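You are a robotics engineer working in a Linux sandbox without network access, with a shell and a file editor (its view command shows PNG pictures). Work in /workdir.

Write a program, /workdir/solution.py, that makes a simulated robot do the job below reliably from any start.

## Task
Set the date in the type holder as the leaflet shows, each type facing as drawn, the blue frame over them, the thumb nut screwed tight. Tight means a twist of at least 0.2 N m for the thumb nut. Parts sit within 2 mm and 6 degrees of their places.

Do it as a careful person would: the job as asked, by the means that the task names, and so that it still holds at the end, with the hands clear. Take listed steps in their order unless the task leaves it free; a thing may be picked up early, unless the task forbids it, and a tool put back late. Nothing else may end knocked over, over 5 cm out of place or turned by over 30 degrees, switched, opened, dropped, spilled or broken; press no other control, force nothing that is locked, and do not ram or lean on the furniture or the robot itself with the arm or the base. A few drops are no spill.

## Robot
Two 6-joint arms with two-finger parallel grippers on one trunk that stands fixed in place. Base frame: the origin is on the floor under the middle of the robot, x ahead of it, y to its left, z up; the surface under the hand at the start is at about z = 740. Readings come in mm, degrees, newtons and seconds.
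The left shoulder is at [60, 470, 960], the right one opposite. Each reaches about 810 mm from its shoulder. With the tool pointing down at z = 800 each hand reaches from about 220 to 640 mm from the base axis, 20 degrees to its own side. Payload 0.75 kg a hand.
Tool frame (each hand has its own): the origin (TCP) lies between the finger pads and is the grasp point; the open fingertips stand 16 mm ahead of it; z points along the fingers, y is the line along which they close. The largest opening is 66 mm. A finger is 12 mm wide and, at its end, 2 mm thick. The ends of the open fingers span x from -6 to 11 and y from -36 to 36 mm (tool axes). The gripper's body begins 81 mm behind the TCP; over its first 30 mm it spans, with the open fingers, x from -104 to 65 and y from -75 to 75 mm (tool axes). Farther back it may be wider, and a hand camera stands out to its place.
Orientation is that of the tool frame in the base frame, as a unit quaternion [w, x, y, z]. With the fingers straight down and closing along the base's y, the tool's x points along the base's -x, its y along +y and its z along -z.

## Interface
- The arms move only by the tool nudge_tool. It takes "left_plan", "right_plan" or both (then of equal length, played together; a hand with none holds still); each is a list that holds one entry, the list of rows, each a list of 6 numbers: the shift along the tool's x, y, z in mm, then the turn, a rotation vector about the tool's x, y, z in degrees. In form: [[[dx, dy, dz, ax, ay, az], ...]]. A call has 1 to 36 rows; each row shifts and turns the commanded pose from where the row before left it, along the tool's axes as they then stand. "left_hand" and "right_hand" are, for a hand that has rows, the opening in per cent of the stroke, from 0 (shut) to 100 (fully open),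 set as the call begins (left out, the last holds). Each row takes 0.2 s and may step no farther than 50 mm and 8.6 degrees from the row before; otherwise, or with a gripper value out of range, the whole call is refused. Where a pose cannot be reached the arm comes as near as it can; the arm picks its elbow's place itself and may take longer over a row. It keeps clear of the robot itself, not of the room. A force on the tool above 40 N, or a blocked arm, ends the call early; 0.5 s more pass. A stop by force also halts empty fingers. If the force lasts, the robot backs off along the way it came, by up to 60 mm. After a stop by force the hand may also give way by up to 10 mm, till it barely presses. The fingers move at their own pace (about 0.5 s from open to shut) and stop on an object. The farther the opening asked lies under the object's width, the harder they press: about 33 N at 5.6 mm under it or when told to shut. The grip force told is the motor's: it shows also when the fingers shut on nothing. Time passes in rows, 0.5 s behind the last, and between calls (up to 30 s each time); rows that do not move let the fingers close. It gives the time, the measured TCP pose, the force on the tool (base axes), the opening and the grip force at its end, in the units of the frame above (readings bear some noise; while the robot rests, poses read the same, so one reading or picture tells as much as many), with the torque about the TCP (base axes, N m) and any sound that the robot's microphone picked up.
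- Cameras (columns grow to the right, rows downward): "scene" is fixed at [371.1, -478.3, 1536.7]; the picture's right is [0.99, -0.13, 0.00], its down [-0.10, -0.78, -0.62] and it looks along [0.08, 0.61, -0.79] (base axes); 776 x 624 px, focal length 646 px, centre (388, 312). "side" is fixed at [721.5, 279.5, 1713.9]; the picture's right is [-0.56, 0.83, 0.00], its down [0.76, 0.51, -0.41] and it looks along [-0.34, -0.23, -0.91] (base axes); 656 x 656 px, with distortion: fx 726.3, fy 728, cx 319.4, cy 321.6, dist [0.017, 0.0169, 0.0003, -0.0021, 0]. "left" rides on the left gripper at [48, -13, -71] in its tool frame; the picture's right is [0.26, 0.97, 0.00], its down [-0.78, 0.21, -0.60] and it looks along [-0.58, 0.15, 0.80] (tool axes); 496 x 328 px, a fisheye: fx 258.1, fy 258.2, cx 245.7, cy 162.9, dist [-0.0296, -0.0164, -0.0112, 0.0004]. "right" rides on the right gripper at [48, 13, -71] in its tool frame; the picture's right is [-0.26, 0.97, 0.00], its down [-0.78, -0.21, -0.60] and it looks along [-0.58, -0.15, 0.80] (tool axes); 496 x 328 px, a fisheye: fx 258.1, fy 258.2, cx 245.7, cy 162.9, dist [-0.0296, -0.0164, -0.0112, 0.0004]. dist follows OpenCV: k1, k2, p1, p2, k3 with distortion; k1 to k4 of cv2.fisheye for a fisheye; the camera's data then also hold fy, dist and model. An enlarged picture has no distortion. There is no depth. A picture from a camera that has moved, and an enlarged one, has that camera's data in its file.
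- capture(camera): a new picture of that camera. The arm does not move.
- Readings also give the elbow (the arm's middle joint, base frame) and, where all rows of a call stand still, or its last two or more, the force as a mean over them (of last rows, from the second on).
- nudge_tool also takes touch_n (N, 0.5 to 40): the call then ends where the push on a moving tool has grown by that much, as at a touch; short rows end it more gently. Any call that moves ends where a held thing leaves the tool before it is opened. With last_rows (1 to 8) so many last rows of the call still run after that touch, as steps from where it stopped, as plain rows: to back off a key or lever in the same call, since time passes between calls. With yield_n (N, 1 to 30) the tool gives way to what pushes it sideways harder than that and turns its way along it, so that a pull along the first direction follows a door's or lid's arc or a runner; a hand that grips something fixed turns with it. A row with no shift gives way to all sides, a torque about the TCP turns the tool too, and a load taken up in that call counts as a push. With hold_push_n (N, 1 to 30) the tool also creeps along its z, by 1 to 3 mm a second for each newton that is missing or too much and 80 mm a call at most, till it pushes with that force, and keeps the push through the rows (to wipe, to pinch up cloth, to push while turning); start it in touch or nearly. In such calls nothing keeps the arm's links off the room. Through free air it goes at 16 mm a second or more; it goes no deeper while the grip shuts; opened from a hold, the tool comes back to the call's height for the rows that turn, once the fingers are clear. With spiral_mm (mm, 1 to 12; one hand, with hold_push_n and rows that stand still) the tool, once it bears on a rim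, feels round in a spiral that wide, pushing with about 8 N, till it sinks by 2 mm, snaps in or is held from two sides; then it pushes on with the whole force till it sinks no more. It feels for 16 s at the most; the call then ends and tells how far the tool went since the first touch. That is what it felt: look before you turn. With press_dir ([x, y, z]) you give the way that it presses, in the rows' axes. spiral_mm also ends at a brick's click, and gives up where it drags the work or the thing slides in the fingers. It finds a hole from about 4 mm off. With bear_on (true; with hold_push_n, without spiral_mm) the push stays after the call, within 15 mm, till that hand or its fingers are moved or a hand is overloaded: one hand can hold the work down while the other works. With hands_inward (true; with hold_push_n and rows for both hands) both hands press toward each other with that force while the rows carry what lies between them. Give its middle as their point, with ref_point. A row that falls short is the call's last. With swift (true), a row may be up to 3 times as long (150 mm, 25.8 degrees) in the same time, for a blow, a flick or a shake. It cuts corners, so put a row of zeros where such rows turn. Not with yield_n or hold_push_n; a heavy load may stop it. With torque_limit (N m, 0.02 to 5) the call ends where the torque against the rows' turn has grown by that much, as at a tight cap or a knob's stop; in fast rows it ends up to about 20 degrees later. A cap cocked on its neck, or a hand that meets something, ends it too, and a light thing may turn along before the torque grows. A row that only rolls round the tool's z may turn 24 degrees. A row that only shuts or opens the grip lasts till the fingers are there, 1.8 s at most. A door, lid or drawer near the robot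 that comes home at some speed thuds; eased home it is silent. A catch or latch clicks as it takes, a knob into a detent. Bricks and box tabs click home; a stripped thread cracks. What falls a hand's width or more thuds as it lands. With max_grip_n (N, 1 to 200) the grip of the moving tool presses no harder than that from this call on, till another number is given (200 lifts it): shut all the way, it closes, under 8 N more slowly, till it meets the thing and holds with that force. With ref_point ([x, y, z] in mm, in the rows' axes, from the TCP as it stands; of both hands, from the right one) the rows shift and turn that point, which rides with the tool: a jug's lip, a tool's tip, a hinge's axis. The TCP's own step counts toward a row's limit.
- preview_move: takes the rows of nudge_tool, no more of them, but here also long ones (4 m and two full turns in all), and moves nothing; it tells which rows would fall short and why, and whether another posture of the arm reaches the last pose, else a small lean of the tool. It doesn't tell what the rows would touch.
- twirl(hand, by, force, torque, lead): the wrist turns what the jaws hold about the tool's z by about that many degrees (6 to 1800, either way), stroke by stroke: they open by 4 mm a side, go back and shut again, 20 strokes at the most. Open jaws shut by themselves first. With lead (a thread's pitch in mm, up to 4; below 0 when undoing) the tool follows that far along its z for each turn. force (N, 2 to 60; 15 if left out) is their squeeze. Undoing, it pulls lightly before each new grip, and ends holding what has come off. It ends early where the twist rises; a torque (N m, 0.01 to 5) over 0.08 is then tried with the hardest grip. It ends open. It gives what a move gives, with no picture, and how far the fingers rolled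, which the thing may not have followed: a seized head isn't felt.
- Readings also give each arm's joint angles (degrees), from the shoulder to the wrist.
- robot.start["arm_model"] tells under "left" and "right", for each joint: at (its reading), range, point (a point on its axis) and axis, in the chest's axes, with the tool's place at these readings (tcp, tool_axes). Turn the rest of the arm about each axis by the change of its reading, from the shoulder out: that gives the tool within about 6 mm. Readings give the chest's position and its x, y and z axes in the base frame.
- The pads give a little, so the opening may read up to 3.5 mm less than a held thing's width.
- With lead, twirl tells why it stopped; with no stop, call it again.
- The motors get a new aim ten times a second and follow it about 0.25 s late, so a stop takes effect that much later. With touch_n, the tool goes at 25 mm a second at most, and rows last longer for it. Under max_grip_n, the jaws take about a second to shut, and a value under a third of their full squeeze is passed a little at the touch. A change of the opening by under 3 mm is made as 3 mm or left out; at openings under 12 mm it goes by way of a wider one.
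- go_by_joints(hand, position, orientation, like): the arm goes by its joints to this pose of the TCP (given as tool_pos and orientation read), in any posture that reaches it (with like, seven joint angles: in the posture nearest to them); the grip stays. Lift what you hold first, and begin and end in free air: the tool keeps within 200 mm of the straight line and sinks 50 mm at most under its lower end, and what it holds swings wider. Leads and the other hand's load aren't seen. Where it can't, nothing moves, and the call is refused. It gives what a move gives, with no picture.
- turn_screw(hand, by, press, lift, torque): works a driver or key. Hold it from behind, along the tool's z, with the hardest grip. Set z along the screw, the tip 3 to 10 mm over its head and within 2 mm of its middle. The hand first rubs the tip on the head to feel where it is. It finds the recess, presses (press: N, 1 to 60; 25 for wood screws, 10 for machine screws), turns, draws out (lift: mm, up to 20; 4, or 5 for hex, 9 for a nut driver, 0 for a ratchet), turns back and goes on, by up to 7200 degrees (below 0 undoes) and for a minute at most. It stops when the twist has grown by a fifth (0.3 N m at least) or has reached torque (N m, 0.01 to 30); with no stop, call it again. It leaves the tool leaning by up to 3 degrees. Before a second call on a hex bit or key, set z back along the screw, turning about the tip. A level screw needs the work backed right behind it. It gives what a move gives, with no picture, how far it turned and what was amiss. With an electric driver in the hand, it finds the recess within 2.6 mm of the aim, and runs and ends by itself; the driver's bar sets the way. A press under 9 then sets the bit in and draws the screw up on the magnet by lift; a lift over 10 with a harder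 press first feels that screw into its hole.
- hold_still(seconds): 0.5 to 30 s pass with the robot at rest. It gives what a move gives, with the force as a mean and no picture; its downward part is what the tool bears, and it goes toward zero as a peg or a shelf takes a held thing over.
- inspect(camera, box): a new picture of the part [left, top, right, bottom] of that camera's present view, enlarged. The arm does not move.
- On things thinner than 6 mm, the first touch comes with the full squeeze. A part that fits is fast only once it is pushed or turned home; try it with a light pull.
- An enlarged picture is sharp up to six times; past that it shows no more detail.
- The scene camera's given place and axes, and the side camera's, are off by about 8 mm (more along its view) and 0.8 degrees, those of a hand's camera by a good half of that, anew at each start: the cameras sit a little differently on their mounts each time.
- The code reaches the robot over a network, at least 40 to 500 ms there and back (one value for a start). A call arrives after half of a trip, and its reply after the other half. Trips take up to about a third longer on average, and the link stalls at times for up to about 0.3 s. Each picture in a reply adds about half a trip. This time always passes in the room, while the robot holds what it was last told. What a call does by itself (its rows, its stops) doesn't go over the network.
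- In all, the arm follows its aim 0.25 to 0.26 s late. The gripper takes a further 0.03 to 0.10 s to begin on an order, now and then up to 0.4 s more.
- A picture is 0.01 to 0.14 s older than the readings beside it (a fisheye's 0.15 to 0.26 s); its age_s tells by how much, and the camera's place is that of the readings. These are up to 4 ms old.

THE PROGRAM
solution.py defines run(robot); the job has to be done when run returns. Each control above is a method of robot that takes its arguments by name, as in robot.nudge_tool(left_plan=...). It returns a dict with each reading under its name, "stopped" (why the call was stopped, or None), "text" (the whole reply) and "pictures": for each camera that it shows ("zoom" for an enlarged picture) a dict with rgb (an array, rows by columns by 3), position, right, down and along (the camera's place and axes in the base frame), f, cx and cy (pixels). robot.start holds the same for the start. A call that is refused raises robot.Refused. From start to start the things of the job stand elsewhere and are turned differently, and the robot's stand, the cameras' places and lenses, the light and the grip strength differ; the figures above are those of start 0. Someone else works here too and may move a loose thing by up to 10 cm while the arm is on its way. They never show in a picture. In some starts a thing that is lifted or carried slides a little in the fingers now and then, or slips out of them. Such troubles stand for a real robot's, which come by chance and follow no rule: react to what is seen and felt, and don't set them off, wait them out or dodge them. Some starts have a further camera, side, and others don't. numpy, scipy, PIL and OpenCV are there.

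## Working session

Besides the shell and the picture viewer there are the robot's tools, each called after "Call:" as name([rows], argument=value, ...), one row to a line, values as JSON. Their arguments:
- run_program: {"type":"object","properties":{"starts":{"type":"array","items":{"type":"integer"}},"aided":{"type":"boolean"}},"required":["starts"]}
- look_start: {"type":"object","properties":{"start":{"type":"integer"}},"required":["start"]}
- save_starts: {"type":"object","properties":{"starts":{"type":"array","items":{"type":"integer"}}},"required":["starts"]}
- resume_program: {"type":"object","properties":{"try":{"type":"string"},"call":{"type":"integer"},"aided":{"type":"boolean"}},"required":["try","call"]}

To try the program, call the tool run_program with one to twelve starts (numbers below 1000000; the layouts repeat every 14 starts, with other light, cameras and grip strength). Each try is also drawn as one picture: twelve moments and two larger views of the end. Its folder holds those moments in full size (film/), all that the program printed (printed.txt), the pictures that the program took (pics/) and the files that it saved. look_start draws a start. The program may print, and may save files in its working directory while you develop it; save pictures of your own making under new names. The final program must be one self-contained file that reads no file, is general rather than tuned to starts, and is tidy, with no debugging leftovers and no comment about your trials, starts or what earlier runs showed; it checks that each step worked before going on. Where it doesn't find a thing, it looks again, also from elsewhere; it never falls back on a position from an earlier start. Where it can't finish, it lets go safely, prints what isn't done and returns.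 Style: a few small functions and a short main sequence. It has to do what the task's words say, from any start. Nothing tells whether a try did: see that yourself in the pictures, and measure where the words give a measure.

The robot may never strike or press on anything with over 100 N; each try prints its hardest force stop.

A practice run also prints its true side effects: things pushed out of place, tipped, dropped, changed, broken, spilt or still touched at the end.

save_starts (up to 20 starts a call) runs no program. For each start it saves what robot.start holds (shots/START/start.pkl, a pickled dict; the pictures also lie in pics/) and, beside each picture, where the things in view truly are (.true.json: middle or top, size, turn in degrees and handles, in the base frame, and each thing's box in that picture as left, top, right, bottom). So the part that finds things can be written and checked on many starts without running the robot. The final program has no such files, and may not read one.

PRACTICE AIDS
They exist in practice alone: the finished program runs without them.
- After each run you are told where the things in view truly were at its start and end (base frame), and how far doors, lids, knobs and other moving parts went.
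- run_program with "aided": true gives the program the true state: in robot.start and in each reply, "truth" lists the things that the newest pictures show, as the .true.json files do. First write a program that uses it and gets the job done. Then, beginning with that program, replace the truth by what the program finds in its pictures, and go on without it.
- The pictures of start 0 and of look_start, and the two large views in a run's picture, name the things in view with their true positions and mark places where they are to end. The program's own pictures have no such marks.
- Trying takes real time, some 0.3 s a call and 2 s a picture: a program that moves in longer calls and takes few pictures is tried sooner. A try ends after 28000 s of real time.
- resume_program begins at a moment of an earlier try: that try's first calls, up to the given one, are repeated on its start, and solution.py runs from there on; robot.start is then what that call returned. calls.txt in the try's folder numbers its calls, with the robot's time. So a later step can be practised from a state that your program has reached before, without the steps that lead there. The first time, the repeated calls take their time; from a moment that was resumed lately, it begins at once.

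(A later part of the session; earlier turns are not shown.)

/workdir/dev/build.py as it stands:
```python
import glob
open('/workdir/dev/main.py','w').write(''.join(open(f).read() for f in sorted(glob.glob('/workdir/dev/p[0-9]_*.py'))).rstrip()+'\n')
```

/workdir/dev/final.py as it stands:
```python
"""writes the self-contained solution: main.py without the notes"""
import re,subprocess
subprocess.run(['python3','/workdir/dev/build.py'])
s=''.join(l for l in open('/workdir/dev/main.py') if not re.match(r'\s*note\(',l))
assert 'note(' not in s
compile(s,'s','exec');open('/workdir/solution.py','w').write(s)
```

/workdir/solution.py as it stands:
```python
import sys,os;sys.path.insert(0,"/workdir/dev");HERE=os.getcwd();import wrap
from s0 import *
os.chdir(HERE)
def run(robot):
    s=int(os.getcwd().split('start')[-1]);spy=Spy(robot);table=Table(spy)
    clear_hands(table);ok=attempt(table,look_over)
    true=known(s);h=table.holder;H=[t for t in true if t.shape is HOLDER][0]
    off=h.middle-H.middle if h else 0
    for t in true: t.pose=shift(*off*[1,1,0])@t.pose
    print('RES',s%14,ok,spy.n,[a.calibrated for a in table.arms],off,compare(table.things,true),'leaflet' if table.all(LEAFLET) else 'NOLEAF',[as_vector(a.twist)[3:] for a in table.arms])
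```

```bash
cd /workdir; python3 dev/final.py; sed -n 1,520p solution.py
```

```text
"""Sets the date 27.12 K in the type holder, lays the blue frame over it and tightens the thumb nut.

Lengths are in mm and angles in degrees; poses are 4 x 4 matrices in the base frame. The fixed cameras
find the parts roughly. Each grasp and each fit is steered by the hand's camera, which matches the
parts' edges to the shapes below. Parts that lie badly or far away are first set down in a better place.
"""
import collections
import contextlib
import functools
import itertools
from typing import NamedTuple

import cv2
import numpy as np
from scipy.spatial import ConvexHull
from scipy.spatial.transform import Rotation

TABLE, REACH_Y = 740.0, 440.0  # the table's height; how far to each side the job's things are put
UP = np.array([0.0, 0.0, 1.0])
# The leaflet's types in the order of its steps: the glyph and its pocket's place along the holder.
DATE = (("2", 44.5), ("7", 26.0), ("1", -1.05), ("2", -19.6), ("K", -44.6))
POCKET_FLOOR, FRAME_SEAT, NUT_SEAT, NUT_START, STUD_TOP, STUD_X = 12.0, 25.0, 30.0, 37.7, 41.3, 88.0
PITCH = 1.25
TIGHT, ENOUGH = 0.38, 0.24  # the twist in N m that the nut is given if the grip holds; the least that counts


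class Failed(Exception):
    """A step did not work; the message says which."""


# ---------------------------------------------------------------- poses

def turn(x=0.0, y=0.0, z=0.0):
    T = np.eye(4)
    T[:3, :3] = Rotation.from_rotvec([x, y, z], degrees=True).as_matrix()
    return T


def shift(x=0.0, y=0.0, z=0.0):
    T = np.eye(4)
    T[:3, 3] = x, y, z
    return T


def as_pose(v):
    return shift(*v[:3]) @ turn(*v[3:])


def as_vector(T):
    return np.r_[T[:3, 3], Rotation.from_matrix(T[:3, :3]).as_rotvec(degrees=True)]


def carry(T, points):
    """Points (n x 3) moved by a pose, or by each of many poses."""
    return np.asarray(points, float) @ np.swapaxes(T[..., :3, :3], -1, -2) + T[..., None, :3, 3]


def placed(T, point):
    """The pose T with its origin put at a point."""
    return shift(*(point - T[:3, 3])) @ T


def about(point, rotation):
    """A turn about a point."""
    return shift(*point) @ rotation @ shift(*-point)


def swing(a, b):
    """The shortest turn that takes direction a to direction b."""
    axis = np.cross(a, b)
    return turn(*unit(axis) * np.degrees(np.arctan2(norm(axis), np.dot(a, b))))


def levelled(T, point):
    """The pose turned about a point till the axis nearest to the vertical is vertical."""
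    axis = max(np.vstack([T[:3, :3].T, -T[:3, :3].T]), key=lambda way: way[2])
    return about(point, swing(axis, UP)) @ T


def apart(A, B):
    """The distance and the angle between two poses."""
    v = as_vector(inv(A) @ B)
    return norm(v[:3]), norm(v[3:])


def norm(v):
    return np.linalg.norm(v, axis=-1)


def unit(v):
    return v / (norm(v)[..., None] + 1e-12)


inv = np.linalg.inv


# ---------------------------------------------------------------- shapes of the things

def line(*points):
    return list(zip(points, points[1:]))


def rectangle(x0, x1, y0, y1, z):
    return line((x0, y0, z), (x1, y0, z), (x1, y1, z), (x0, y1, z), (x0, y0, z))


def box_edges(x0, x1, y0, y1, z0, z1):
    posts = [((x, y, z0), (x, y, z1)) for x in (x0, x1) for y in (y0, y1)]
    return rectangle(x0, x1, y0, y1, z0) + rectangle(x0, x1, y0, y1, z1) + posts


def box(x0, x1, y0, y1, z0, z1):
    return np.array(list(itertools.product((x0, x1), (y0, y1), (z0, z1))), float)


def arc(x, y, radius, start=0, end=360, steps=16):
    angles = np.radians(np.linspace(start, end, steps + 1))
    return list(zip(x + radius * np.cos(angles), y + radius * np.sin(angles)))


def ring(x, z, radius, steps=16):
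    return [(u, v, z) for u, v in arc(x, 0, radius, steps=steps)]


def along(edges, spacing):
    """Points along straight edges, and the edges' directions there."""
    points, ways = [], []
    for a, b in np.array(edges, float):
        n = max(1, round(norm(b - a) / spacing))
        points += [a + (b - a) * (k + 0.5) / n for k in range(n)]
        ways += [unit(b - a)] * n
    return np.array(points), np.array(ways)


class Shape:
    """Edges that show in pictures, round rods whose outline shows, and convex solids that hide both."""

    def __init__(self, edges, solids, spacing, rods=(), twins=(np.eye(4),)):
        self.points, self.ways = along(edges, spacing)
        self.edges, self.spacing, self.rods, self.twins = np.array(edges, float), spacing, rods, twins
        self.solids = [np.array(s, float) for s in solids]
        self.faces = [np.unique(ConvexHull(s).equations.round(5), axis=0) for s in self.solids]
        self.corners = np.vstack(self.solids)
        self.low, self.high = self.corners.min(0), self.corners.max(0)
        self.middle, self.radius = (self.low + self.high) / 2, norm(self.high - self.low) / 2
        struts = {tuple(sorted(map(tuple, s[list(pair)]))) for s in self.solids for face in ConvexHull(s).simplices
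                  for pair in itertools.combinations(face, 2)}
        self.skin = np.unique(np.vstack([self.corners, along(list(struts), 14 if self.radius < 200 else 100)[0]]), axis=0)

    def distance(self, points):
        """Roughly how far points lie outside the solids."""
        return np.min([(points @ faces[:, :3].T + faces[:, 3]).max(-1) for faces in self.faces], axis=0)

    def hides(self, points, eye):
        hidden = np.zeros(len(points), bool)
        for faces in self.faces:
            start = points @ faces[:, :3].T + faces[:, 3] + 0.25
            slope = (eye - points) @ faces[:, :3].T + 1e-9
            enter = np.where(slope < 0, -start / slope, 0).max(1)
            leave = np.where(slope > 0, -start / slope, 1).min(1)
            hidden |= np.maximum(enter, 0) < np.minimum(leave, 1)
        return hidden

    def seen_from(self, eye):
        """Points on the edges that show from a place, and the edges' directions there."""
        points, ways = self.points, self.ways
        for a, b, radius in self.rods:
            a, b = np.array(a, float), np.array(b, float)
            side = unit(np.cross(b - a, eye - a)) * radius
            p, w = along([(a + side, b + side), (a - side, b - side)], self.spacing)
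            points, ways = np.vstack([points, p]), np.vstack([ways, w])
        shown = ~self.hides(points, eye)
        return points[shown], ways[shown]


def holder_shape():
    """The handle points along -x and the front, with the label, faces -y."""
    dot = (10.3, 14.55, -8.9, -4.2, 20.9, 40.6)
    edges = box_edges(*dot) + box_edges(-104, 104, -24.1, 24.1, 0, 24.5)[8:] + rectangle(-104, 104, -24.1, 24.1, 0)
    solids = [box(*dot), box(-104, 104, -24.1, 24.1, 0, POCKET_FLOOR - 2.5), box(-169, -112, -7, 7, 5, 20)]
    for s in (1, -1):
        edges += rectangle(72.4 * s, 104 * s, -24.1, 24.1, 24.5)
        edges += [((-72.4, y * s, 21), (72.4, y * s, 21)) for y in (16, 24.1)]
        solids += [box(72.4 * s, 104 * s, -24.1, 24.1, 0, 24.5), box(-72.4, 72.4, 16 * s, 24.1 * s, 0, 21)]
    for x0, x1 in ((-71, -54.4), (-34.85, -29.35), (8.7, 16.2), (54.3, 71)):
        edges += rectangle(x0, x1, -14.55, 14.55, 20.9)
        solids.append(box(x0, x1, -14.55, 14.55, 0, 20.9))
    edges += line(*ring(STUD_X, STUD_TOP, 3.1, 10)) + line(*ring(-STUD_X, 36.2, 2.1, 8))
    solids += [box(85.5, 90.5, -2.5, 2.5, 24, 41), box(-90.5, -85.5, -2.5, 2.5, 24, 35)]
    rods = [((STUD_X, 0, 26), (STUD_X, 0, 39), 4), ((-STUD_X, 0, 26), (-STUD_X, 0, 32), 4),
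            ((-120, 0, 12.7), (-160, 0, 12.7), 10.55)]
    return Shape(edges, solids, 2.5, rods)


def type_shape():
    foot, head = (-8, 8, -14, 14, 0, 12.7), (-7.85, 7.85, -9.95, 9.95, 12.7, 28.9)
    return Shape(box_edges(*foot) + box_edges(*head)[4:], [box(*foot), box(*head[:4], 12, 28.9)], 1.5)


def frame_shape():
    edges = []
    for z, s in itertools.product((0, 5), (1, -1)):
        edges += [((-98, 21 * s, z), (98, 21 * s, z)), ((104 * s, -15, z), (104 * s, 15, z)),
                  ((-55, 11.1 * s, z), (55, 11.1 * s, z)), ((55 * s, -11.1, z), (55 * s, 11.1, z))]
    edges += line(*ring(STUD_X, 5, 4.6, 12)) + line(*ring(-STUD_X, 5, 4.6, 12))
    solids = [b for s in (1, -1) for b in (box(55 * s, 104 * s, -21, 21, 0, 5), box(-104, 104, 11.1 * s, 21 * s, 0, 5))]
    return Shape(edges, solids, 2.5, twins=(np.eye(4), turn(z=180)))


def nut_shape():
    angles = np.radians(np.arange(0, 361, 5))
    radii, edges = 14 - 1.3 * np.abs(np.cos(6 * angles)) ** 1.5, []
    for rim, face in ((1, 0), (11, 12)):
        edges += line(*[(r * np.cos(a), r * np.sin(a), rim) for r, a in zip(radii, angles)]) + line(*ring(0, face, 4.25, 20))
    twins = [turn(z=z) for z in range(0, 360, 30)]
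    return Shape(edges, [ring(0, 0, 12.9, 12) + ring(0, 12, 12.9, 12)], 1.2, [((0, 0, 2), (0, 0, 10), 13.8)], twins)


def wooden_shape(*blocks):
    """The solids are a little lower than the blocks, as the fingertips may come down to them."""
    edges = [edge for block in blocks for edge in box_edges(*block)]
    return Shape(edges, [box(*block[:4], -6, block[5] - 2.5) for block in blocks], 4)


def leaflet_shape():
    """A sheet that leans back over its foot; its front faces -y."""
    sheet = [(-210, -96.5, 1), (210, -96.5, 1), (210, 56.5, 265), (-210, 56.5, 265)]
    return Shape(line(*sheet, sheet[0]), [sheet + [(-210, 96.5, 0), (210, 96.5, 0)]], 6)


@functools.cache
def finger_shape(gap):
    """Both fingers in the tool's frame, with the edges of their outline as the hand's camera sees it."""
    edges, solids = [], []
    for s in (1, -1):
        def at(x, y, z):
            return x, s * (gap / 2 + y), z
        edges += line(at(-16.9, 3.86, -24), at(-3, 0, 16), at(6.95, 0, 16)) + line(at(6.95, 1.76, 16), at(13.05, 15.05, -14))
        solids.append([at(-3, 0, 16), at(6.95, 0, 16), at(-3, 1.76, 16), at(6.95, 1.76, 16),
                       at(-23, 5.5, -42), at(30, 5.5, -42), at(-13, 27.5, -42), at(18.8, 27.5, -42)])
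    return Shape(edges, solids, 1.0)


@functools.cache
def hand_shape(gap):
    """The fingers, their carriers, the camera and the gripper's body."""
    carriers = [box(-32, 32, s * gap / 2, s * (gap / 2 + 44), -81, -42) for s in (1, -1)]
    body = [box(28, 70, -36, 36, -110, -62), box(-108, 60, -78, 78, -200, -78)]
    return Shape([((0, 0, 0), (0, 0, 1))], finger_shape(gap).solids + carriers + body, 1.0)


HOLDER, TYPE, FRAME, NUT = holder_shape(), type_shape(), frame_shape(), nut_shape()
BOARD, LEAFLET = wooden_shape((-90, 90, -55, 55, 0, 8)), leaflet_shape()
REST = wooden_shape((-80, 80, -30, 30, 0, 4), (-75, -65, -15, 15, 4, 16), (65, 75, -15, 15, 4, 16))

# The middle lines of the mirrored glyphs on a type's face.
GLYPHS = {
    "1": [[(3, 4), (-0.8, 7), (-0.8, -7)]],
    "2": [arc(0, 3.3, 4, 10, 215) + [(4.1, -7.1), (-4.1, -7.1)]],
    "3": [arc(0, 3.6, 3.5, 30, 270) + arc(0, -3.3, 3.8, 90, 325)],
    "5": [[(-4, 7.1), (3.3, 7.1)] + arc(0.3, -2.8, 4.3, 40, 320)],
    "7": [[(4, 7.1), (-4.4, 7.1), (1, -6.9)]],
    "K": [[(3.9, 7), (3.9, -7.1)], [(3.9, -1.6), (-4.4, 6.8)], [(0.8, 1), (-4.4, -7.1)]],
}


class Thing:
    def __init__(self, shape, pose, glyph=None):
        self.shape, self.pose, self.glyph = shape, pose, glyph
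        self.doubted = False  # whether a hand's camera should have a look at it first

    @property
    def middle(self):
        return carry(self.pose, [self.shape.middle])[0]

    def hides(self, points, eye):
        back = inv(self.pose)
        return self.shape.hides(carry(back, points), carry(back, [eye])[0])


class Step(NamedTuple):
    name: str
    shape: Shape
    glyph: str
    seat: np.ndarray  # the part's pose in the holder's frame; the nut's where the thread begins


STEPS = [Step("type " + glyph, TYPE, glyph, shift(x, 0, POCKET_FLOOR)) for glyph, x in DATE]
STEPS += [Step("frame", FRAME, None, shift(z=FRAME_SEAT)), Step("thumb nut", NUT, None, shift(STUD_X, 0, NUT_START))]
STAND = Thing(Shape([((0, 0, 0), (0, 0, 1))], [box(-300, 208, -700, 700, 0, 840)], 1.0), np.eye(4))  # the robot's own


@functools.cache
def assembly(done):
    """The holder with the parts of that many steps in it."""
    parts = [(HOLDER, np.eye(4))] + [(step.shape, step.seat) for step in STEPS[:done]]
    edges = np.vstack([carry(pose, shape.edges) for shape, pose in parts])
    return Shape(edges, [carry(pose, solid) for shape, pose in parts for solid in shape.solids], 2.0, HOLDER.rods)


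def clearance(shape, poses, things, floor=TABLE):
    """Roughly how far a shape at each of these poses stays from the things and above the floor, up to 30 mm."""
    least = np.minimum(carry(poses, shape.corners)[..., 2].min(1) - floor + 2.5, 30)
    for thing in [STAND, *things]:
        relative = inv(thing.pose) @ poses
        near = shape.distance(carry(inv(relative), [thing.shape.middle])[:, 0]) < thing.shape.radius + least
        if near.any():
            ours = thing.shape.distance(carry(relative[near], shape.skin)).min(1)
            theirs = shape.distance(carry(inv(relative[near]), thing.shape.skin)).min(1)
            least[near] = np.min([least[near], ours, theirs], axis=0)
    return least


# ---------------------------------------------------------------- pictures

class Picture:
    """A picture with its camera's pose (x to the right, y down, z along the view)."""

    def __init__(self, data, pose=None):
        self.rgb, self.f = data["rgb"], float(data["f"])
        self.focal = np.array([self.f, data.get("fy", self.f)])
        self.centre = np.array([data["cx"], data["cy"]]) - 0.5
        self.size = np.array(self.rgb.shape[1::-1])
        self.fisheye, self.dist = data.get("model") == "fisheye", np.array(data.get("dist", np.zeros(5)), float)
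        if pose is None:
            axes = Rotation.from_matrix(np.array([data["right"], data["down"], data["along"]]).T)
            pose = as_pose(np.r_[data["position"], axes.as_rotvec(degrees=True)])
        self.pose = pose
        self.tone = cv2.GaussianBlur(np.sqrt(self.rgb.astype(np.float32) * 255), (0, 0), 0.8)

    @property
    def eye(self):
        return self.pose[:3, 3]

    def pixels(self, points):
        X = (points - self.eye) @ self.pose[:3, :3]
        side, k = norm(X[..., :2]) + 1e-9, self.dist
        if self.fisheye:
            a = np.minimum(np.arctan2(side, X[..., 2]), 1.3)
            r = a * (1 + k[0] * a ** 2 + k[1] * a ** 4 + k[2] * a ** 6 + k[3] * a ** 8)
        else:
            r = np.minimum(side / np.maximum(X[..., 2], 1e-3), 5)
            r = r * (1 + k[0] * np.minimum(r, 1) ** 2 + k[1] * np.minimum(r, 1) ** 4)
        return X[..., :2] * (r / side)[..., None] * self.focal + self.centre

    def ray(self, pixel):
        way = unit(np.r_[(pixel - self.centre) / self.focal, 1])
        for _ in range(30):
            miss = (pixel - self.pixels(self.eye + self.pose[:3, :3] @ way)) / self.focal
            way = unit(way + np.r_[miss, 0] * 0.8)
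        return self.pose[:3, :3] @ way

    def on_level(self, pixel, z):
        ray = self.ray(pixel)
        return self.eye + ray * (z - self.eye[2]) / min(ray[2], -1e-3)

    def shows(self, pixels, border=4):
        return ((pixels > border) & (pixels < self.size - border - 1)).all(-1)

    def scale(self, point):
        """Pixels for each mm at a point."""
        return self.f / norm(point - self.eye)


def sample(image, pixels):
    """The image's values at an array (rows x columns x 2) of pixels."""
    pixels = pixels.astype(np.float32)
    return cv2.remap(image, pixels[..., 0], pixels[..., 1], cv2.INTER_CUBIC, borderMode=cv2.BORDER_REPLICATE)


def outline(picture, shape, pose, blockers=()):
    """The shape's edge points that should show in the picture, their pixels and the edges' normals there."""
    points, ways = shape.seen_from(carry(inv(pose), [picture.eye])[0])
    world = carry(pose, points)
    pixels = picture.pixels(world)
    tangent = picture.pixels(world + 0.1 * ways @ pose[:3, :3].T) - pixels
    keep = picture.shows(pixels) & (norm(tangent) > 0.015 * picture.scale(world))
    for thing in blockers:
        keep[keep] = ~thing.hides(world[keep], picture.eye)
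    return points[keep], pixels[keep], unit(tangent[keep])[:, ::-1] * [-1, 1]


def nearest_edges(picture, pixels, normals, reach):
    """How far along each normal the picture has a clear edge (nan for none)."""
    step = max(0.5, reach / 16)
    offsets = np.arange(-reach - step, reach + 1.5 * step, step)
    lines = pixels[:, None] + offsets[:, None] * normals[:, None]
    profile = sum(sample(picture.tone, lines + k * normals[:, None, ::-1] * [-1, 1]) for k in (-1.5, 0, 1.5)) / 3
    slope = norm(profile[:, 2:] - profile[:, :-2]) / (2 * step)
    before, peak, after, offsets = slope[:, :-2], slope[:, 1:-1], slope[:, 2:], offsets[2:-2]
    merit = np.sqrt(peak) * np.exp(-1.5 * (offsets / reach) ** 2) * ((peak >= before) & (peak > after) & (peak > 2.5))
    best = np.arange(len(pixels)), merit.argmax(1)
    fine = (before - after)[best] / (2 * np.minimum((before - 2 * peak + after)[best], -1e-6))
    return np.where(merit[best] > 0, offsets[best[1]] + step * np.clip(fine, -1, 1), np.nan)


# How far the six numbers of a pose may be off: as they like, with the tilt known, with the whole turn known.
FREE, LEVEL, PARALLEL = (30, 30, 30, 10, 10, 10), (30, 30, 30, 0.04, 0.04, 10), (30, 30, 30, 0.1, 0.1, 0.1)
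NUDGES = np.array([as_pose(v) for v in 0.01 * np.eye(6)])


def fit_edges(picture, shape, pose, blockers, reach, trust=FREE, prior=None):
    """Moves the shape till its edges lie on those of the picture, searching that many pixels wide at first.

    The trust is put in the prior pose, or else the given one. Returns the pose and the share of the edges found.
    """
    first, prior, stiff = pose, pose if prior is None else prior, 1 / np.square(trust)
    for width in np.r_[np.geomspace(reach, 2.5, 6), 2.0, 2.0]:
        points, pixels, normals = outline(picture, shape, pose, blockers)
        if len(points) < 20:
            return first, 0.0
        miss = nearest_edges(picture, pixels, normals, width)
        J = ((picture.pixels(carry(pose @ NUDGES, points)) - pixels) * normals).sum(2).T[np.isfinite(miss)] / 0.01
        miss, step = miss[np.isfinite(miss)], np.zeros(6)
        for _ in range(6):
            weighted = J.T / (1 + ((miss - J @ step) / (0.25 * width)) ** 2)
            step = np.linalg.solve(weighted @ J + np.diag(stiff), weighted @ miss - stiff * as_vector(inv(prior) @ pose))
        pose = pose @ as_pose(step)
    return pose, np.sum(np.abs(miss - J @ step) < 1.3) / len(points)


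def edge_maps(picture, shrink, pad):
    """For each of eight directions, where the shrunken picture has an edge across it."""
    small = cv2.resize(picture.tone, None, fx=1 / shrink, fy=1 / shrink, interpolation=cv2.INTER_AREA)
    gx, gy = cv2.Sobel(small, -1, 1, 0) / 8, cv2.Sobel(small, -1, 0, 1) / 8
    maps = []
    for a in np.arange(8) * np.pi / 8:
        across, slant = norm(gx * np.cos(a) + gy * np.sin(a)), norm(gy * np.cos(a) - gx * np.sin(a))
        edge = np.clip(across - 2 * slant, 0, 8).astype(np.float32)
        maps.append(np.pad(cv2.GaussianBlur(edge, (0, 0), 1.2) - cv2.GaussianBlur(edge, (0, 0), 6), pad))
    return np.array(maps)


def slide_onto_edges(picture, shape, poses, span, blockers=(), keep=3, grain=0.6):
    """Slides each pose up to span mm across the view; returns those that then match the picture's edges best."""
    middle = carry(poses[0], [shape.middle])[0]
    shrink = float(np.clip(picture.scale(middle) * grain, 1, 8))
    n = int(span * picture.scale(middle) / shrink) + 1
    maps, ranked = edge_maps(picture, shrink, n), []
    for pose in poses:
        points, pixels, normals = (a[::2] for a in outline(picture, shape, pose, blockers))
        if len(points) < 10:
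            continue
        bins = np.round(np.arctan2(normals[:, 1], normals[:, 0]) * 8 / np.pi).astype(int) % 8
        cells = np.minimum(((pixels + 0.5) / shrink).astype(int), np.array(maps.shape[:0:-1]) - 2 * n - 1)
        score = sum(maps[k, v:v + 2 * n + 1, u:u + 2 * n + 1] for k, (u, v) in zip(bins, cells))
        v, u = np.unravel_index(score.argmax(), score.shape)
        ranked.append((score[v, u] / np.sqrt(len(points)), pose, points, pixels + shrink * np.array([u - n, v - n])))
    ranked.sort(key=lambda entry: -entry[0])
    return [pose_for_pixels(picture, *entry[1:]) for entry in ranked[:keep]], shrink


def pose_for_pixels(picture, pose, points, pixels):
    """The pose near the given one that puts the points at those pixels."""
    for _ in range(3):
        now = picture.pixels(carry(pose, points))
        J = (picture.pixels(carry(pose @ NUDGES, points)) - now).reshape(6, -1).T / 0.01
        pose = pose @ as_pose(np.linalg.solve(J.T @ J + np.diag([0.01] * 3 + [5.0] * 3), J.T @ (pixels - now).ravel()))
    return pose


def fits(picture, shape, poses, span, blockers=(), keep=3, grain=0.6, trust=FREE, prior=None):
    """Poses near these that fit the picture, each with the share of its edges that were found, the best first."""
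    starts, shrink = slide_onto_edges(picture, shape, poses, span, blockers, keep, grain)
    results = [fit_edges(picture, shape, start, blockers, 3 * shrink + 2, trust, prior) for start in starts]
    return sorted(results, key=lambda fit: -fit[1]) or [(poses[0], 0.0)]


def locate(picture, shape, pose, span, blockers, trust=FREE):
    """Finds a resting shape within about span mm and a few degrees of a pose; returns as fit_edges does."""
    anchor = [np.vstack([outline(picture, shape, pose)[0], shape.middle]).mean(0)]
    middle = carry(pose, anchor)[0]

    def change(fit):
        return np.r_[carry(fit[0], anchor)[0] - middle, as_vector(fit[0] @ inv(pose))[3:]]

    twists = range(-8, 9, 2) if shape.radius > 50 else (-10, 0, 10)
    poses = [shift(*unit(middle - picture.eye) * depth) @ about(middle, turn(z=a)) @ pose
             for depth in np.linspace(-0.7, 0.7, 5) * span for a in twists]
    found, places = fits(picture, shape, poses, span, blockers, 3 if span < 10 else 6, trust=trust, prior=pose), []
    for step in map(change, found[:] if span >= 10 else ()):  # a long slide distorts the view, so it only points the way
        place = picture.on_level(picture.pixels(middle + step[:3]), middle[2])
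        if len(places) < 3 and all(norm(place - other) > 6 for other in places):
            places.append(place)
            guess = shift(*place - middle) @ about(middle, turn(z=step[5])) @ pose
            found.append(locate(picture, shape, guess, 9, blockers, trust))
    return max(found, key=lambda fit: fit[1] - np.sum(np.square(change(fit) / (120, 120, 40, 25, 25, 80))))


def glyph_template(strokes):
    image = np.zeros((76, 56), np.float32)
    cv2.polylines(image, [np.round(np.array(s) * 4 + [27.5, 37.5]).astype(np.int32) for s in strokes], False, 1.0, 10)
    return cv2.GaussianBlur(image, (0, 0), 1.5)


TEMPLATES = {glyph: glyph_template(strokes) for glyph, strokes in GLYPHS.items()}


def read_glyph(picture, pose, blockers=()):
    """The glyph on a type (None if it can't be read), and its pose turned so that the glyph stands along +y."""
    x, y = np.meshgrid((np.arange(56) - 27.5) / 4, (np.arange(76) - 37.5) / 4)
    face = carry(pose, np.c_[x.ravel(), y.ravel(), np.full(x.size, 29.8)])
    pixels = picture.pixels(face)
    if unit(picture.eye - face.mean(0)) @ pose[:3, 2] < 0.3 or not picture.shows(pixels, 0).all():
        return None, pose
    shown = np.ones(x.size, bool)
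    for thing in blockers:
        shown &= ~thing.hides(face, picture.eye)
    if shown.mean() < 0.7:
        return None, pose
    dark = -sample(picture.tone[..., 0], pixels.reshape(76, 56, 2)).ravel()[shown]
    matches = sorted(((np.corrcoef(dark, template.ravel()[::way][shown])[0, 1], glyph, way)
                      for glyph, template in TEMPLATES.items() for way in (1, -1)), reverse=True)
    match, glyph, way = matches[0]
    if not match > max(0.6, matches[1][0] + 0.06):
        return None, pose
    return glyph, pose @ turn(z=90 - 90 * way)


# ---------------------------------------------------------------- the arms
```

```bash
cd /workdir; sed -n 520,1000p solution.py
```

```text
# ---------------------------------------------------------------- the arms

SHOULDER = {"left": np.array([60.0, 470.0, 960.0]), "right": np.array([60.0, -470.0, 960.0])}
UPPER_ARM, ARM_BEND, FOREARM, HAND = 305.9, 11.31, 300.0, 199.8
LOWEST_ELBOW = (302.0, 48.0)  # out from the shoulder and above it
JOINT_LOW, JOINT_HIGH = np.array([-174, -103, 12, -173, 5, -174]), np.array([174, 70, 176, 173, 125, 174])
STICTION = np.array([0.27, 0.65, 0.35, 0.05, 0.0, 0.35])  # how far a motor's aim must lead before its joint moves
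LEARNING = np.array([0.3, 0.4, 0.3, 0.1, 0.1, 0.2])  # the share of a joint's miss that is taken to last
STROKE, TIP = 66.0, 16.0


def tool_pose(side, q):
    """The tool's pose for six joint angles: swivel, shoulder, elbow, roll, pitch, roll."""
    upper = shift(*SHOULDER[side]) @ turn(z=q[0]) @ turn(y=q[1] + ARM_BEND) @ shift(z=UPPER_ARM)
    fore = upper @ turn(y=q[2] - ARM_BEND) @ shift(z=FOREARM)
    return fore @ turn(z=q[3]) @ turn(y=q[4]) @ turn(z=q[5]) @ shift(z=HAND)


def joints(side, T):
    """The joint angles for one tool pose or many. A pose too far away gives the stretched arm."""
    x, y, z = np.moveaxis(T[..., :3, 3] - HAND * T[..., :3, 2] - SHOULDER[side], -1, 0)
    d = np.clip(np.sqrt(x * x + y * y + z * z), 20, UPPER_ARM + FOREARM - 0.01)
    swivel = np.arctan2(y, x)
    upper = np.arctan2(np.hypot(x, y), z) - np.arccos((UPPER_ARM ** 2 + d * d - FOREARM ** 2) / (2 * UPPER_ARM * d))
    elbow = np.arccos((d * d - UPPER_ARM ** 2 - FOREARM ** 2) / (2 * UPPER_ARM * FOREARM))
    fore = Rotation.from_euler("ZY", np.stack([swivel, upper + elbow], -1).reshape(-1, 2)).as_matrix()
    M = np.swapaxes(fore, 1, 2).reshape(*x.shape, 3, 3) @ T[..., :3, :3]
    wrist = (np.arctan2(M[..., 1, 2], M[..., 0, 2]), np.arccos(np.clip(M[..., 2, 2], -1, 1)),
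             np.arctan2(M[..., 2, 1], -M[..., 2, 0]))
    return np.degrees(np.stack([swivel, upper, elbow, *wrist], -1)) + [0, -ARM_BEND, ARM_BEND, 0, 0, 0]


def leeway(side, T):
    """By how many degrees the joints keep within their range at these poses, and by how many mm the wrist in reach."""
    q = joints(side, T)
    spare = np.minimum(q - JOINT_LOW, JOINT_HIGH - q)
    wrist = T[..., :3, 3] - HAND * T[..., :3, 2] - SHOULDER[side]
    reach = FOREARM - np.hypot(norm(wrist[..., :2]) - LOWEST_ELBOW[0], wrist[..., 2] - LOWEST_ELBOW[1])
    return np.minimum(spare[..., [0, 2, 3, 4, 5]].min(-1), reach)


class Arm:
    """One arm with its hand and camera. It moves by the readings, corrected by a bearing on the holder."""

    def __init__(self, robot, side):
        self.robot, self.side, self.reply = robot, side, robot.start
        self.twist, self.offset = np.eye(4), np.zeros(3)  # take the tool's pose as read to the true one
        self.forget()
        self.load = self.origin = None  # the thing in the fingers, with its pose in the tool's frame; where it was taken
        self.setbacks = collections.Counter()  # how often each grasp has failed in this step
        self.wide = Picture(robot.start["pictures"][side])
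        self.mount = self.given_mount = inv(self.reading) @ self.wide.pose
        self.calibrated = self.parked = False

    def forget(self):
        self.drift = np.zeros(6)  # how far the joints come to rest off their aim, beyond the usual sag
        self.aim = None  # the commanded pose, while it is known
        self.landmark = None  # where the holder stood at the last bearing

    @property
    def reading(self):
        w, x, y, z = self.reply[self.side + "_orientation"]
        return as_pose(np.r_[self.reply[self.side + "_tool_pos"], Rotation.from_quat([x, y, z, w]).as_rotvec(degrees=True)])

    def believed(self, reading):
        return placed(self.twist @ reading, reading[:3, 3] + self.offset)

    def as_read(self, poses):
        read = inv(self.twist) @ poses
        read[..., :3, 3] = poses[..., :3, 3] - self.offset
        return read

    @property
    def pose(self):
        return self.believed(self.reading)

    @property
    def q(self):
        return joints(self.side, self.reading)

    @property
    def gap(self):
        return self.reply[self.side + "_finger_gap"]

    @property
    def fingers(self):
        return Thing(finger_shape(round(self.gap)), self.pose)

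    def joints_for(self, pose):
        return np.clip(joints(self.side, self.as_read(pose)), JOINT_LOW, JOINT_HIGH)

    def sag(self, q):
        reach = np.sin(np.radians([q[1] + ARM_BEND, q[1] + q[2]]))
        return self.drift + [0, 0.75 * reach[0] + 0.55 * reach[1], 0.52 * reach[1], 0, 0, 0]

    def send(self, rows, **options):
        """Runs rows of steps along the tool's axes."""
        self.parked = False
        for k in range(0, len(rows), 36):
            self.reply = self.robot.nudge_tool(**{self.side + "_plan": [rows[k:k + 36]]}, **options)
            if self.reply["stopped"]:
                self.aim = None
                raise Failed(f"the {self.side} arm was stopped: {self.reply['stopped']}")

    def command(self, path, **options):
        """Sends the motors' aim through a list of joint angles."""
        if self.aim is None:
            self.regain_aim()
        poses, rows = [self.aim] + [tool_pose(self.side, q) for q in path], []
        for a, b in zip(poses, poses[1:]):
            step = as_vector(inv(a) @ b)
            n = int(max(norm(step[:3]) / 45, norm(step[3:]) / 8)) + 1
            rows += [as_vector(inv(as_pose(step * k / n)) @ as_pose(step * (k + 1) / n)).tolist() for k in range(n)]
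        self.send(rows, **options)
        self.aim = poses[-1]

    def regain_aim(self):
        """Makes the commanded pose a known one again."""
        q = self.q - self.sag(self.q)
        aim = tool_pose(self.side, q)
        x, y, z, w = Rotation.from_matrix(aim[:3, :3]).as_quat().tolist()
        like = np.insert(q * ([-1, 1, 1, -1, 1, -1] if self.side == "left" else 1), 2, 0).tolist()
        self.reply = self.robot.go_by_joints(hand=self.side, position=aim[:3, 3].tolist(), orientation=[w, x, y, z], like=like)
        self.aim = aim

    def follow(self, path, learn=True, **options):
        """Brings the joints themselves through a list of angles, leading each by its sag and its stiction."""
        steps = np.diff([self.q] + path, axis=0)
        moving = np.abs(steps.sum(0)) > 0.04
        lead = np.where(moving, np.sign(steps[len(steps) // 2:].sum(0)) * STICTION, 0)
        self.command([q + lead - self.sag(q) for q in path], **options)
        miss = self.q - path[-1]
        if np.abs(miss).max() > 2.5:  # a row may have fallen short
            self.aim = None
        elif learn:
            self.drift = np.clip(self.drift + LEARNING * np.clip(miss, -0.6, 0.6) * moving, -1.5, 1.5)

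    def relax(self):
        """Stops pressing on what the hand has met."""
        self.command([self.q - self.sag(self.q)])

    def haul(self, poses):
        """Goes through poses against friction, leading on by as much as the arm lags at the end."""
        path = np.array([self.joints_for(pose) for pose in poses])
        self.command([q - self.sag(q) for q in path])
        for _ in range(4):
            if apart(self.pose, poses[-1])[0] > 6:
                aim, lag = joints(self.side, self.aim), path[-1] - self.q
                self.command([aim + lag * share for share in np.linspace(0.1, 0.7, 5)])
        self.relax()

    def travel(self, pose, things):
        """Moves through free air by the joints, on the lowest arch that keeps clear of the things."""
        start, end = self.q, self.joints_for(pose)
        n = int(max(apart(self.pose, pose)[0] / 22, np.abs(end - start).max() / 5)) + 3
        share = (1 - np.cos(np.linspace(0, np.pi, n + 1)))[:, None] / 2
        middle, paths = tool_pose(self.side, (start + end) / 2), []
        inward = unit((SHOULDER[self.side] - middle[:3, 3]) * [1, 1, 0])
        for up, back in ((0, 0), (25, 10), (50, 30), (90, 70), (120, 140)):
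            arch = joints(self.side, shift(*(up * UP + back * inward)) @ middle) - (start + end) / 2
            path = start + (end - start) * share + arch * np.sin(np.pi * share)
            room = self.room(np.array([self.believed(tool_pose(self.side, q)) for q in path]), things)
            paths.append((min(room.min(), min(room[0], room[-1], 28) - 2), -up, list(path[1:])))
        self.follow(max(paths)[2])

    def room(self, poses, things):
        """How far the hand and its load stay from the things at these poses."""
        room = clearance(hand_shape(round(self.gap)), poses, things)
        return np.minimum(room, clearance(self.load.shape, poses @ self.load.pose, things)) if self.load else room

    def glide(self, pose, pace=8.0, **options):
        """Moves on a straight line."""
        start = self.pose
        step = as_vector(inv(start) @ pose)
        n = int(max(norm(step[:3]) / pace, norm(step[3:]) / 4)) + 1
        self.follow([self.joints_for(start @ as_pose(step * (k + 1) / n)) for k in range(n)], **options)

    def settle(self, pose, within, point=(0, 0, TIP), tries=7):
        """Moves to a pose till a point of the tool is that near its place. The wrist alone does the last bit."""
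        for _ in range(tries):
            now = self.pose
            miss = carry(pose, [point])[0] - carry(now, [point])[0]
            if norm(miss[:2]) < within and abs(miss[2]) < within + 0.7 and apart(now, pose)[1] < 0.7 + within:
                return True
            wrist = carry(now, [(0, 0, -HAND)])[0]
            aimed = swing(pose[:3, :3] @ np.add(point, (0, 0, HAND)), carry(pose, [point])[0] - wrist) @ pose
            aimed = placed(aimed, wrist) @ shift(z=HAND)
            short = carry(aimed, [point])[0] - carry(pose, [point])[0]
            if apart(aimed, pose)[1] < 0.6 and norm(short[:2]) < within / 2 and abs(short[2]) < within + 0.7:
                self.follow([self.joints_for(aimed)])
            else:
                self.glide(pose)
        return False

    def feel_round(self):
        """Presses the load down lightly and feels round for a way in."""
        options = {self.side + "_plan": [[[0.0] * 6] * 5], "press_dir": (-self.pose[2, :3]).tolist()}
        self.reply, self.aim = self.robot.nudge_tool(hold_push_n=8, spiral_mm=4, **options), None

    def screw(self):
        """Rolls the tool on as far as the wrist goes, following the thread. Tells whether the twist rose and stopped it."""
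        rows = [[0, 0, PITCH * 8 / 360, 0, 0, 8]] * int(np.clip((164 - self.q[5]) / 8, 1, 36))
        self.reply, self.aim = self.robot.nudge_tool(**{self.side + "_plan": [rows]}, torque_limit=0.2), None
        return "torque" in (self.reply["stopped"] or "")

    def roll(self):
        """Rolls the tool on a little. Returns the twist against that, which includes the wrist's friction."""
        self.send([[0, 0, 0, 0, 0, 1.5]] * 2 + [[0] * 6] * 3)
        self.aim = None
        return -self.reading[:3, 2] @ self.reply[self.side + "_ft_torque"]

    def park(self, things):
        """Folds the arm away over the robot's stand."""
        self.travel(self.believed(tool_pose(self.side, [80 if self.side == "right" else -80, -30, 135, 0, 75, 0])), things)
        self.parked = True

    def grip(self, gap):
        """Opens or shuts the fingers where the hand is."""
        self.send([[0.0] * 6] * 5, **{self.side + "_hand": float(np.clip(100 * gap / STROKE, 0, 100))})

    def look(self, point=None, radius=None):
        """The hand camera's whole view, or that within a radius of a point, enlarged."""
        self.wide.pose = self.pose @ self.mount
        if point is None:
            return Picture(self.robot.capture(camera=self.side)["pictures"][self.side], self.wide.pose)
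        return enlarge(self.robot, self.side, self.wide, point, radius)

    def calibrate(self):
        """Finds how the camera sits on its mount from the open fingertips in its picture."""
        self.mount, open_fingers = self.given_mount, finger_shape.__wrapped__(self.gap)
        open_fingers.faces = []
        picture = self.look(carry(self.pose, [(0, 0, 8)])[0], 48)
        poses = [shift(*picture.pose[:3, 2] * d) @ self.pose for d in range(-15, 16, 3)]
        starts, shrink = slide_onto_edges(picture, open_fingers, poses, 16)
        starts = [placed(self.pose, carry(start, [(0, 0, TIP)])[0]) @ shift(z=-TIP) for start in starts]
        seen, found = max((fit_edges(picture, open_fingers, start, (), 3 * shrink + 2, PARALLEL)
                           for start in starts), key=lambda fit: fit[1], default=(None, 0))
        if found > 0.7:
            self.mount, self.calibrated = inv(seen) @ picture.pose, True

    def register(self, seen, known):
        """Corrects the tool's pose, given that a thing at a known pose was seen at another."""
        true = known @ inv(seen) @ self.pose
        self.twist, self.offset = placed(true @ inv(self.reading), np.zeros(3)), true[:3, 3] - self.reading[:3, 3]
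        STAND.pose = shift(*self.offset)


def enlarge(robot, camera, wide, point, radius):
    """An enlarged picture of what a camera shows within a radius of a point."""
    half = np.clip(radius * wide.scale(point), wide.size[0] / 14, wide.size[1] / 2 - 1)
    middle = np.clip(wide.pixels(point), half, wide.size - half)
    corners = np.r_[middle - half, middle + half].round().astype(int).tolist()
    return Picture(robot.inspect(camera=camera, box=corners)["pictures"]["zoom"], wide.pose)


# ---------------------------------------------------------------- finding the things on the table

GRID = np.array([[(x, y, TABLE) for y in range(-480, 481, 10)] for x in range(200, 701, 10)], float)
NEAR = 330.0  # a camera nearer than this sees a part well


def table_colour(view):
    pixels = view.pixels(GRID[8:-8, 8:-8])
    rgb = sample(view.rgb.astype(np.float32), pixels)[view.shows(pixels)]
    return np.median(rgb[rgb.sum(1) >= np.percentile(rgb.sum(1), 60)], axis=0)


def colours(picture, table):
    """Masks for the colours of the job's things, judged against the table's own."""
    rgb = cv2.GaussianBlur(picture.rgb.astype(np.float32), (0, 0), 0.7)
    red, green, blue = np.moveaxis(np.log((rgb + 8) / (table + 8)), 2, 0)
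    a, b = red - green, green - blue
    return {"table": (np.abs(a) < 0.06) & (np.abs(b - 0.02) < 0.09) & (green > -0.55),
            "brass": (b > 0.17) & (b > 2 * a + 0.07) & (a > -0.1), "wood": (a > 0.09) & (a < 0.27) & (b > 0.03) & (b < 2 * a),
            "red": (a > 0.3) & (b < 0.35), "blue": (b < -0.3) & (a < -0.1), "dark": (green < -0.5) & (np.abs(a) < 0.2) & (b < 0.1) & (b > -0.3)}


def silhouette(picture, things, grow):
    """The pixels that the things cover, and those within so many more."""
    mask = np.zeros(picture.rgb.shape[:2], np.uint8)
    for thing in things:
        for solid in thing.shape.solids:
            cv2.fillConvexPoly(mask, cv2.convexHull(picture.pixels(carry(thing.pose, solid)).round().astype(np.int32)), 1)
    return cv2.dilate(mask, np.ones((2 * grow + 1, 2 * grow + 1), np.uint8)) > 0


def patches(picture, mask, across, screens):
    """The patches of a mask that are so many mm across and lie on the open table, with their middles, largest first."""
    solid = cv2.morphologyEx(mask.astype(np.uint8), cv2.MORPH_OPEN, np.ones((3, 3)))
    _, labels, stats, middles = cv2.connectedComponentsWithStats(solid)
    for k in 1 + np.argsort(-stats[1:, 4]):
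        point = picture.on_level(middles[k], TABLE + 13)
        if (215 < point[0] < 800 and abs(point[1]) < REACH_Y + 70 and across[0] < stats[k, 4] ** 0.5 / picture.scale(point) < across[1]
                and not any(thing.hides(point[None], picture.eye)[0] for thing in screens)):
            yield labels == k, middles[k]


def meeting_point(picture, pixel, supports):
    """Where the line of sight through a pixel comes near one of the supports, or else the table."""
    points = np.linspace(picture.on_level(pixel, TABLE + 55), picture.on_level(pixel, TABLE + 13), 22)
    near = [thing.shape.distance(carry(inv(thing.pose), points)) < 7 for thing in supports]
    return points[np.any([*near, np.arange(22) == 21], axis=0).argmax()]


def attitudes(yaws, tilts=(np.eye(4),)):
    return [turn(z=yaw) @ tilt for yaw in yaws for tilt in tilts]


class Kind(NamedTuple):
    """How a kind of thing is found."""
    shape: Shape
    colour: str
    across: tuple  # the least and the most that its patch of that colour measures
    anchor: tuple  # the point of the shape at the patch's middle
    ways: list  # the ways in which it may lie, the usual ones first


FALLEN = [turn(**{axis: angle}) for axis in "xy" for angle in (25, 45, 65, 90, 105, 180, -25, -45, -65, -90, -105)]
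PROPPED = [turn(x=x) @ turn(y=y) for x in (0, 20, -20, 40, -40) for y in (0, 9, -9) if x or y]
FLAT = attitudes(range(0, 180, 2))
KINDS = [Kind(HOLDER, "red", (15, 45), (-140, 0, 13), [attitudes(range(0, 360, 2))]),
         Kind(FRAME, "blue", (35, 110), (0, 0, 0), [FLAT, attitudes(range(0, 180, 4), PROPPED)]),
         Kind(BOARD, "wood", (70, 180), (0, 0, 8), [FLAT]),
         Kind(REST, "wood", (60, 125), (0, 0, 8), [FLAT]),
         Kind(TYPE, "brass", (13, 60), (0, 0, 14), [attitudes(range(0, 180, 8)), attitudes(range(0, 180, 12), FALLEN)]),
         Kind(NUT, "dark", (14, 34), (0, 0, 7), [attitudes((0, 10, 20)), attitudes(range(0, 360, 15), FALLEN[:4])])]


def examine(picture, mask, kind, point, blockers):
    """The thing of that kind near a point in an enlarged picture, if there is one. It should fill its patch of colour."""
    mm, merit, best = picture.scale(point), 0.6, None
    for ways in kind.ways:
        poses = shift(*point) @ np.array(ways) @ shift(*-np.array(kind.anchor))
        for pose, found in fits(picture, kind.shape, poses, 22, blockers, 5 + len(ways) // 30):
            glyph, pose = read_glyph(picture, pose, blockers) if kind.shape is TYPE else (None, pose)
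            thing = Thing(kind.shape, pose, glyph)
            inner, outer = (silhouette(picture, [thing], int(width * mm)) for width in (1, 7))
            spill = (mask & outer & ~inner).sum() / (inner.sum() + 1)
            filled = kind.shape is not NUT or (mask & inner).sum() > 0.55 * inner.sum()
            shown = len(outline(picture, kind.shape, pose, blockers)[0]) > 0.4 * len(outline(picture, kind.shape, pose)[0])
            if filled and shown and found > 0.55 and found - spill + 0.3 * bool(glyph) > merit:
                merit, best = found - spill + 0.3 * bool(glyph), thing
        if merit > (0.95 if kind.shape is TYPE else 0.7):
            break
    return best


def ground(thing, eye, supports):
    """Squares a thing up with the table and slides it along the line of sight till it rests.

    Tells whether that is about where its size in the picture puts it. From near, the size is the better guide.
    """
    level, way, distance = levelled(thing.pose, thing.middle), unit(thing.middle - eye), norm(thing.middle - eye)
    thing.pose = level if apart(level, thing.pose)[1] < 9 else thing.pose
    drop = (TABLE - carry(thing.pose, thing.shape.points)[:, 2].min()) / min(way[2], -0.05)
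    poses = np.array([shift(*way * (drop - back)) @ thing.pose for back in range(80)])
    free = clearance(thing.shape, shift(z=-6.5) @ poses, supports, 0) > -4
    back = min(np.flatnonzero(np.diff(np.r_[0, free]) > 0), key=lambda back: abs(drop - back), default=0)
    thing.pose = poses[int(np.clip(drop, 0, 79)) if distance < NEAR and abs(drop - back) > 12 else back]
    return abs(drop - back) < 25 + 0.1 * distance


def same(old, new):
    """Whether two findings are of one thing."""
    alike = old.doubted or old.glyph and old.glyph == new.glyph
    return old.shape is new.shape and (new.shape is not TYPE or norm(old.middle - new.middle) < (35 if alike else 14))


class Table:
    """The arms, what is known of the things on the table, and how many of the steps are done."""

    def __init__(self, robot):
        self.robot, self.arms = robot, [Arm(robot, side) for side in SHOULDER]
        self.things, self.done = [], 0
        self.view = None  # the scene camera's picture at the last survey
        self.clues = []  # where that picture has the next part's colour but no part was made out
        self.wary = False  # whether something has gone wrong in this step

    def all(self, *shapes):
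        return [thing for thing in self.things if thing.shape in shapes]

    def besides(self, thing):
        return [other for other in self.things if other is not thing]

    @property
    def step(self):
        return STEPS[self.done]

    @property
    def holder(self):
        return next(iter(self.all(assembly(self.done))), None)

    @property
    def seated(self):
        return [Thing(step.shape, self.holder.pose @ step.seat) for step in STEPS[:self.done] if self.holder]

    def tick_off(self, part):
        """Counts a step as done. The holder, which now has the part in it, is to be found anew."""
        self.things = [thing for thing in self.besides(part) if thing is not self.holder]
        self.done, self.wary = self.done + 1, False
        for arm in self.arms:
            arm.setbacks.clear()

    def capture(self):
        return Picture(self.robot.capture(camera="scene")["pictures"]["scene"])

    def survey(self):
        """Keeps the things that look the same as before to the scene camera, and finds the others."""
        before, self.view = self.view, self.capture()
        changed = norm(self.view.tone - (before or self.view).tone) > 25
        self.things = [thing for thing in self.things if before and changed[silhouette(self.view, [thing], 1)].sum()
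                       <= 0.03 * silhouette(self.view, [thing], 1).sum()]
        if not self.all(LEAFLET):
            self.find_leaflet()
        self.clues = self.search("scene", self.view)

    def find_leaflet(self):
        places = itertools.product(range(680, 900, 50), range(-250, 251, 50), range(-120, -59, 4))
        poses = [shift(x, y, TABLE) @ turn(z=yaw) for x, y, yaw in places]
        pose, found = fits(self.view, LEAFLET, poses, 40, keep=8, grain=3.5)[0]
        if found > 0.7 and ground(leaflet := Thing(LEAFLET, pose), self.view.eye, []):
            self.things.append(leaflet)

    def search(self, camera, view, fingers=()):
        """Looks closely at each patch of a picture that may be a thing not yet known. Returns the clues that are left."""
        table, clues, bases = table_colour(view), [], (BOARD, REST, FRAME, assembly(self.done))
        masks = colours(view, table)
        for kind in KINDS:
            kind = kind._replace(shape=bases[-1]) if kind.shape is HOLDER else kind
            known = [thing for thing in self.things if not (fingers and thing.doubted)]
            wanted = kind.shape is TYPE or all(thing.shape is not kind.shape for thing in known + self.seated)
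            beneath = bases if kind.shape in (TYPE, FRAME, self.step.shape) else bases[:2] if kind.shape is NUT else ()
            supports = [thing for thing in known if thing.shape in beneath]
            covers = [thing for thing in [*known, *self.seated, *fingers] if thing.shape not in (*beneath, LEAFLET)]
            mask = cv2.morphologyEx(masks[kind.colour].astype(np.uint8), cv2.MORPH_CLOSE, np.ones((3, 3))) > 0
            mask &= ~silhouette(view, fingers if kind.shape is FRAME else covers, 3)
            while wanted and (patch := next(patches(view, mask, kind.across, self.all(LEAFLET)), None)):
                region, point = patch[0], meeting_point(view, patch[1], supports)
                picture = enlarge(self.robot, camera, view, point, norm(kind.shape.corners - kind.anchor).max() + 26)
                unknown = colours(picture, table)[kind.colour] & ~silhouette(picture, covers, 6)
                thing = examine(picture, unknown, kind, point, [*known, *fingers])
                if thing and (region & silhouette(view, [thing], 2)).sum() > 0.25 * region.sum():
                    region = silhouette(view, [thing], 3)
                    if self.admit(thing, view, masks["wood"], supports):
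                        known, covers, wanted = known + [thing], covers + [thing], kind.shape is TYPE
                elif kind.shape is self.step.shape:
                    clues.append(point)
                mask &= ~region
        return clues

    def admit(self, thing, view, wood, supports):
        """Puts a thing that was seen on the list, unless it is known for sure already or can't be there."""
        on_wood = thing.shape is FRAME and thing.pose[2, 2] > 0.98 and wood[silhouette(view, [thing], 8)].mean() > 0.05
        if on_wood and not self.all(REST) and ground(rest := Thing(REST, thing.pose @ shift(z=-16)), view.eye, []):
            self.things.append(rest)
            thing.pose = rest.pose @ shift(z=16)
        elif not ground(thing, view.eye, supports):
            return False
        twins = [old for old in self.things + self.seated if same(old, thing)]
        if not all(old.doubted for old in twins):
            return False
        unread = thing.shape is TYPE and not thing.glyph
        sought = (thing.shape, thing.glyph) == (self.step.shape, self.step.glyph)
        thing.doubted = (unread or sought and self.wary) and norm(thing.middle - view.eye) > NEAR
        self.things = [old for old in self.things if old not in twins] + [thing]
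        return True

    def free_spots(self):
        """Places where the scene camera now sees bare table, each with a price for how narrow it is."""
        view = self.capture()
        pixels, mask = view.pixels(GRID), colours(view, table_colour(view))["table"] & ~silhouette(view, self.all(LEAFLET), 3)
        bare = (sample(cv2.blur(mask.astype(np.float32), (5, 5)), pixels) > 0.6) & view.shows(pixels)
        room = 10 * cv2.distanceTransform(np.pad(bare, 1).astype(np.uint8), cv2.DIST_L2, 5)[1:-1, 1:-1]
        spots = np.dstack([GRID[..., :2], 0.5 * np.maximum(65 - room, 0) + 0.2 * np.maximum(330 - GRID[..., 0], 0)])
        return spots[1::2, ::2][((room > 32) & (GRID[..., 0] > 265))[1::2, ::2]]


# ---------------------------------------------------------------- grasps and plans

class Grasp(NamedTuple):
    tool: np.ndarray  # the tool's pose in the thing's frame
```

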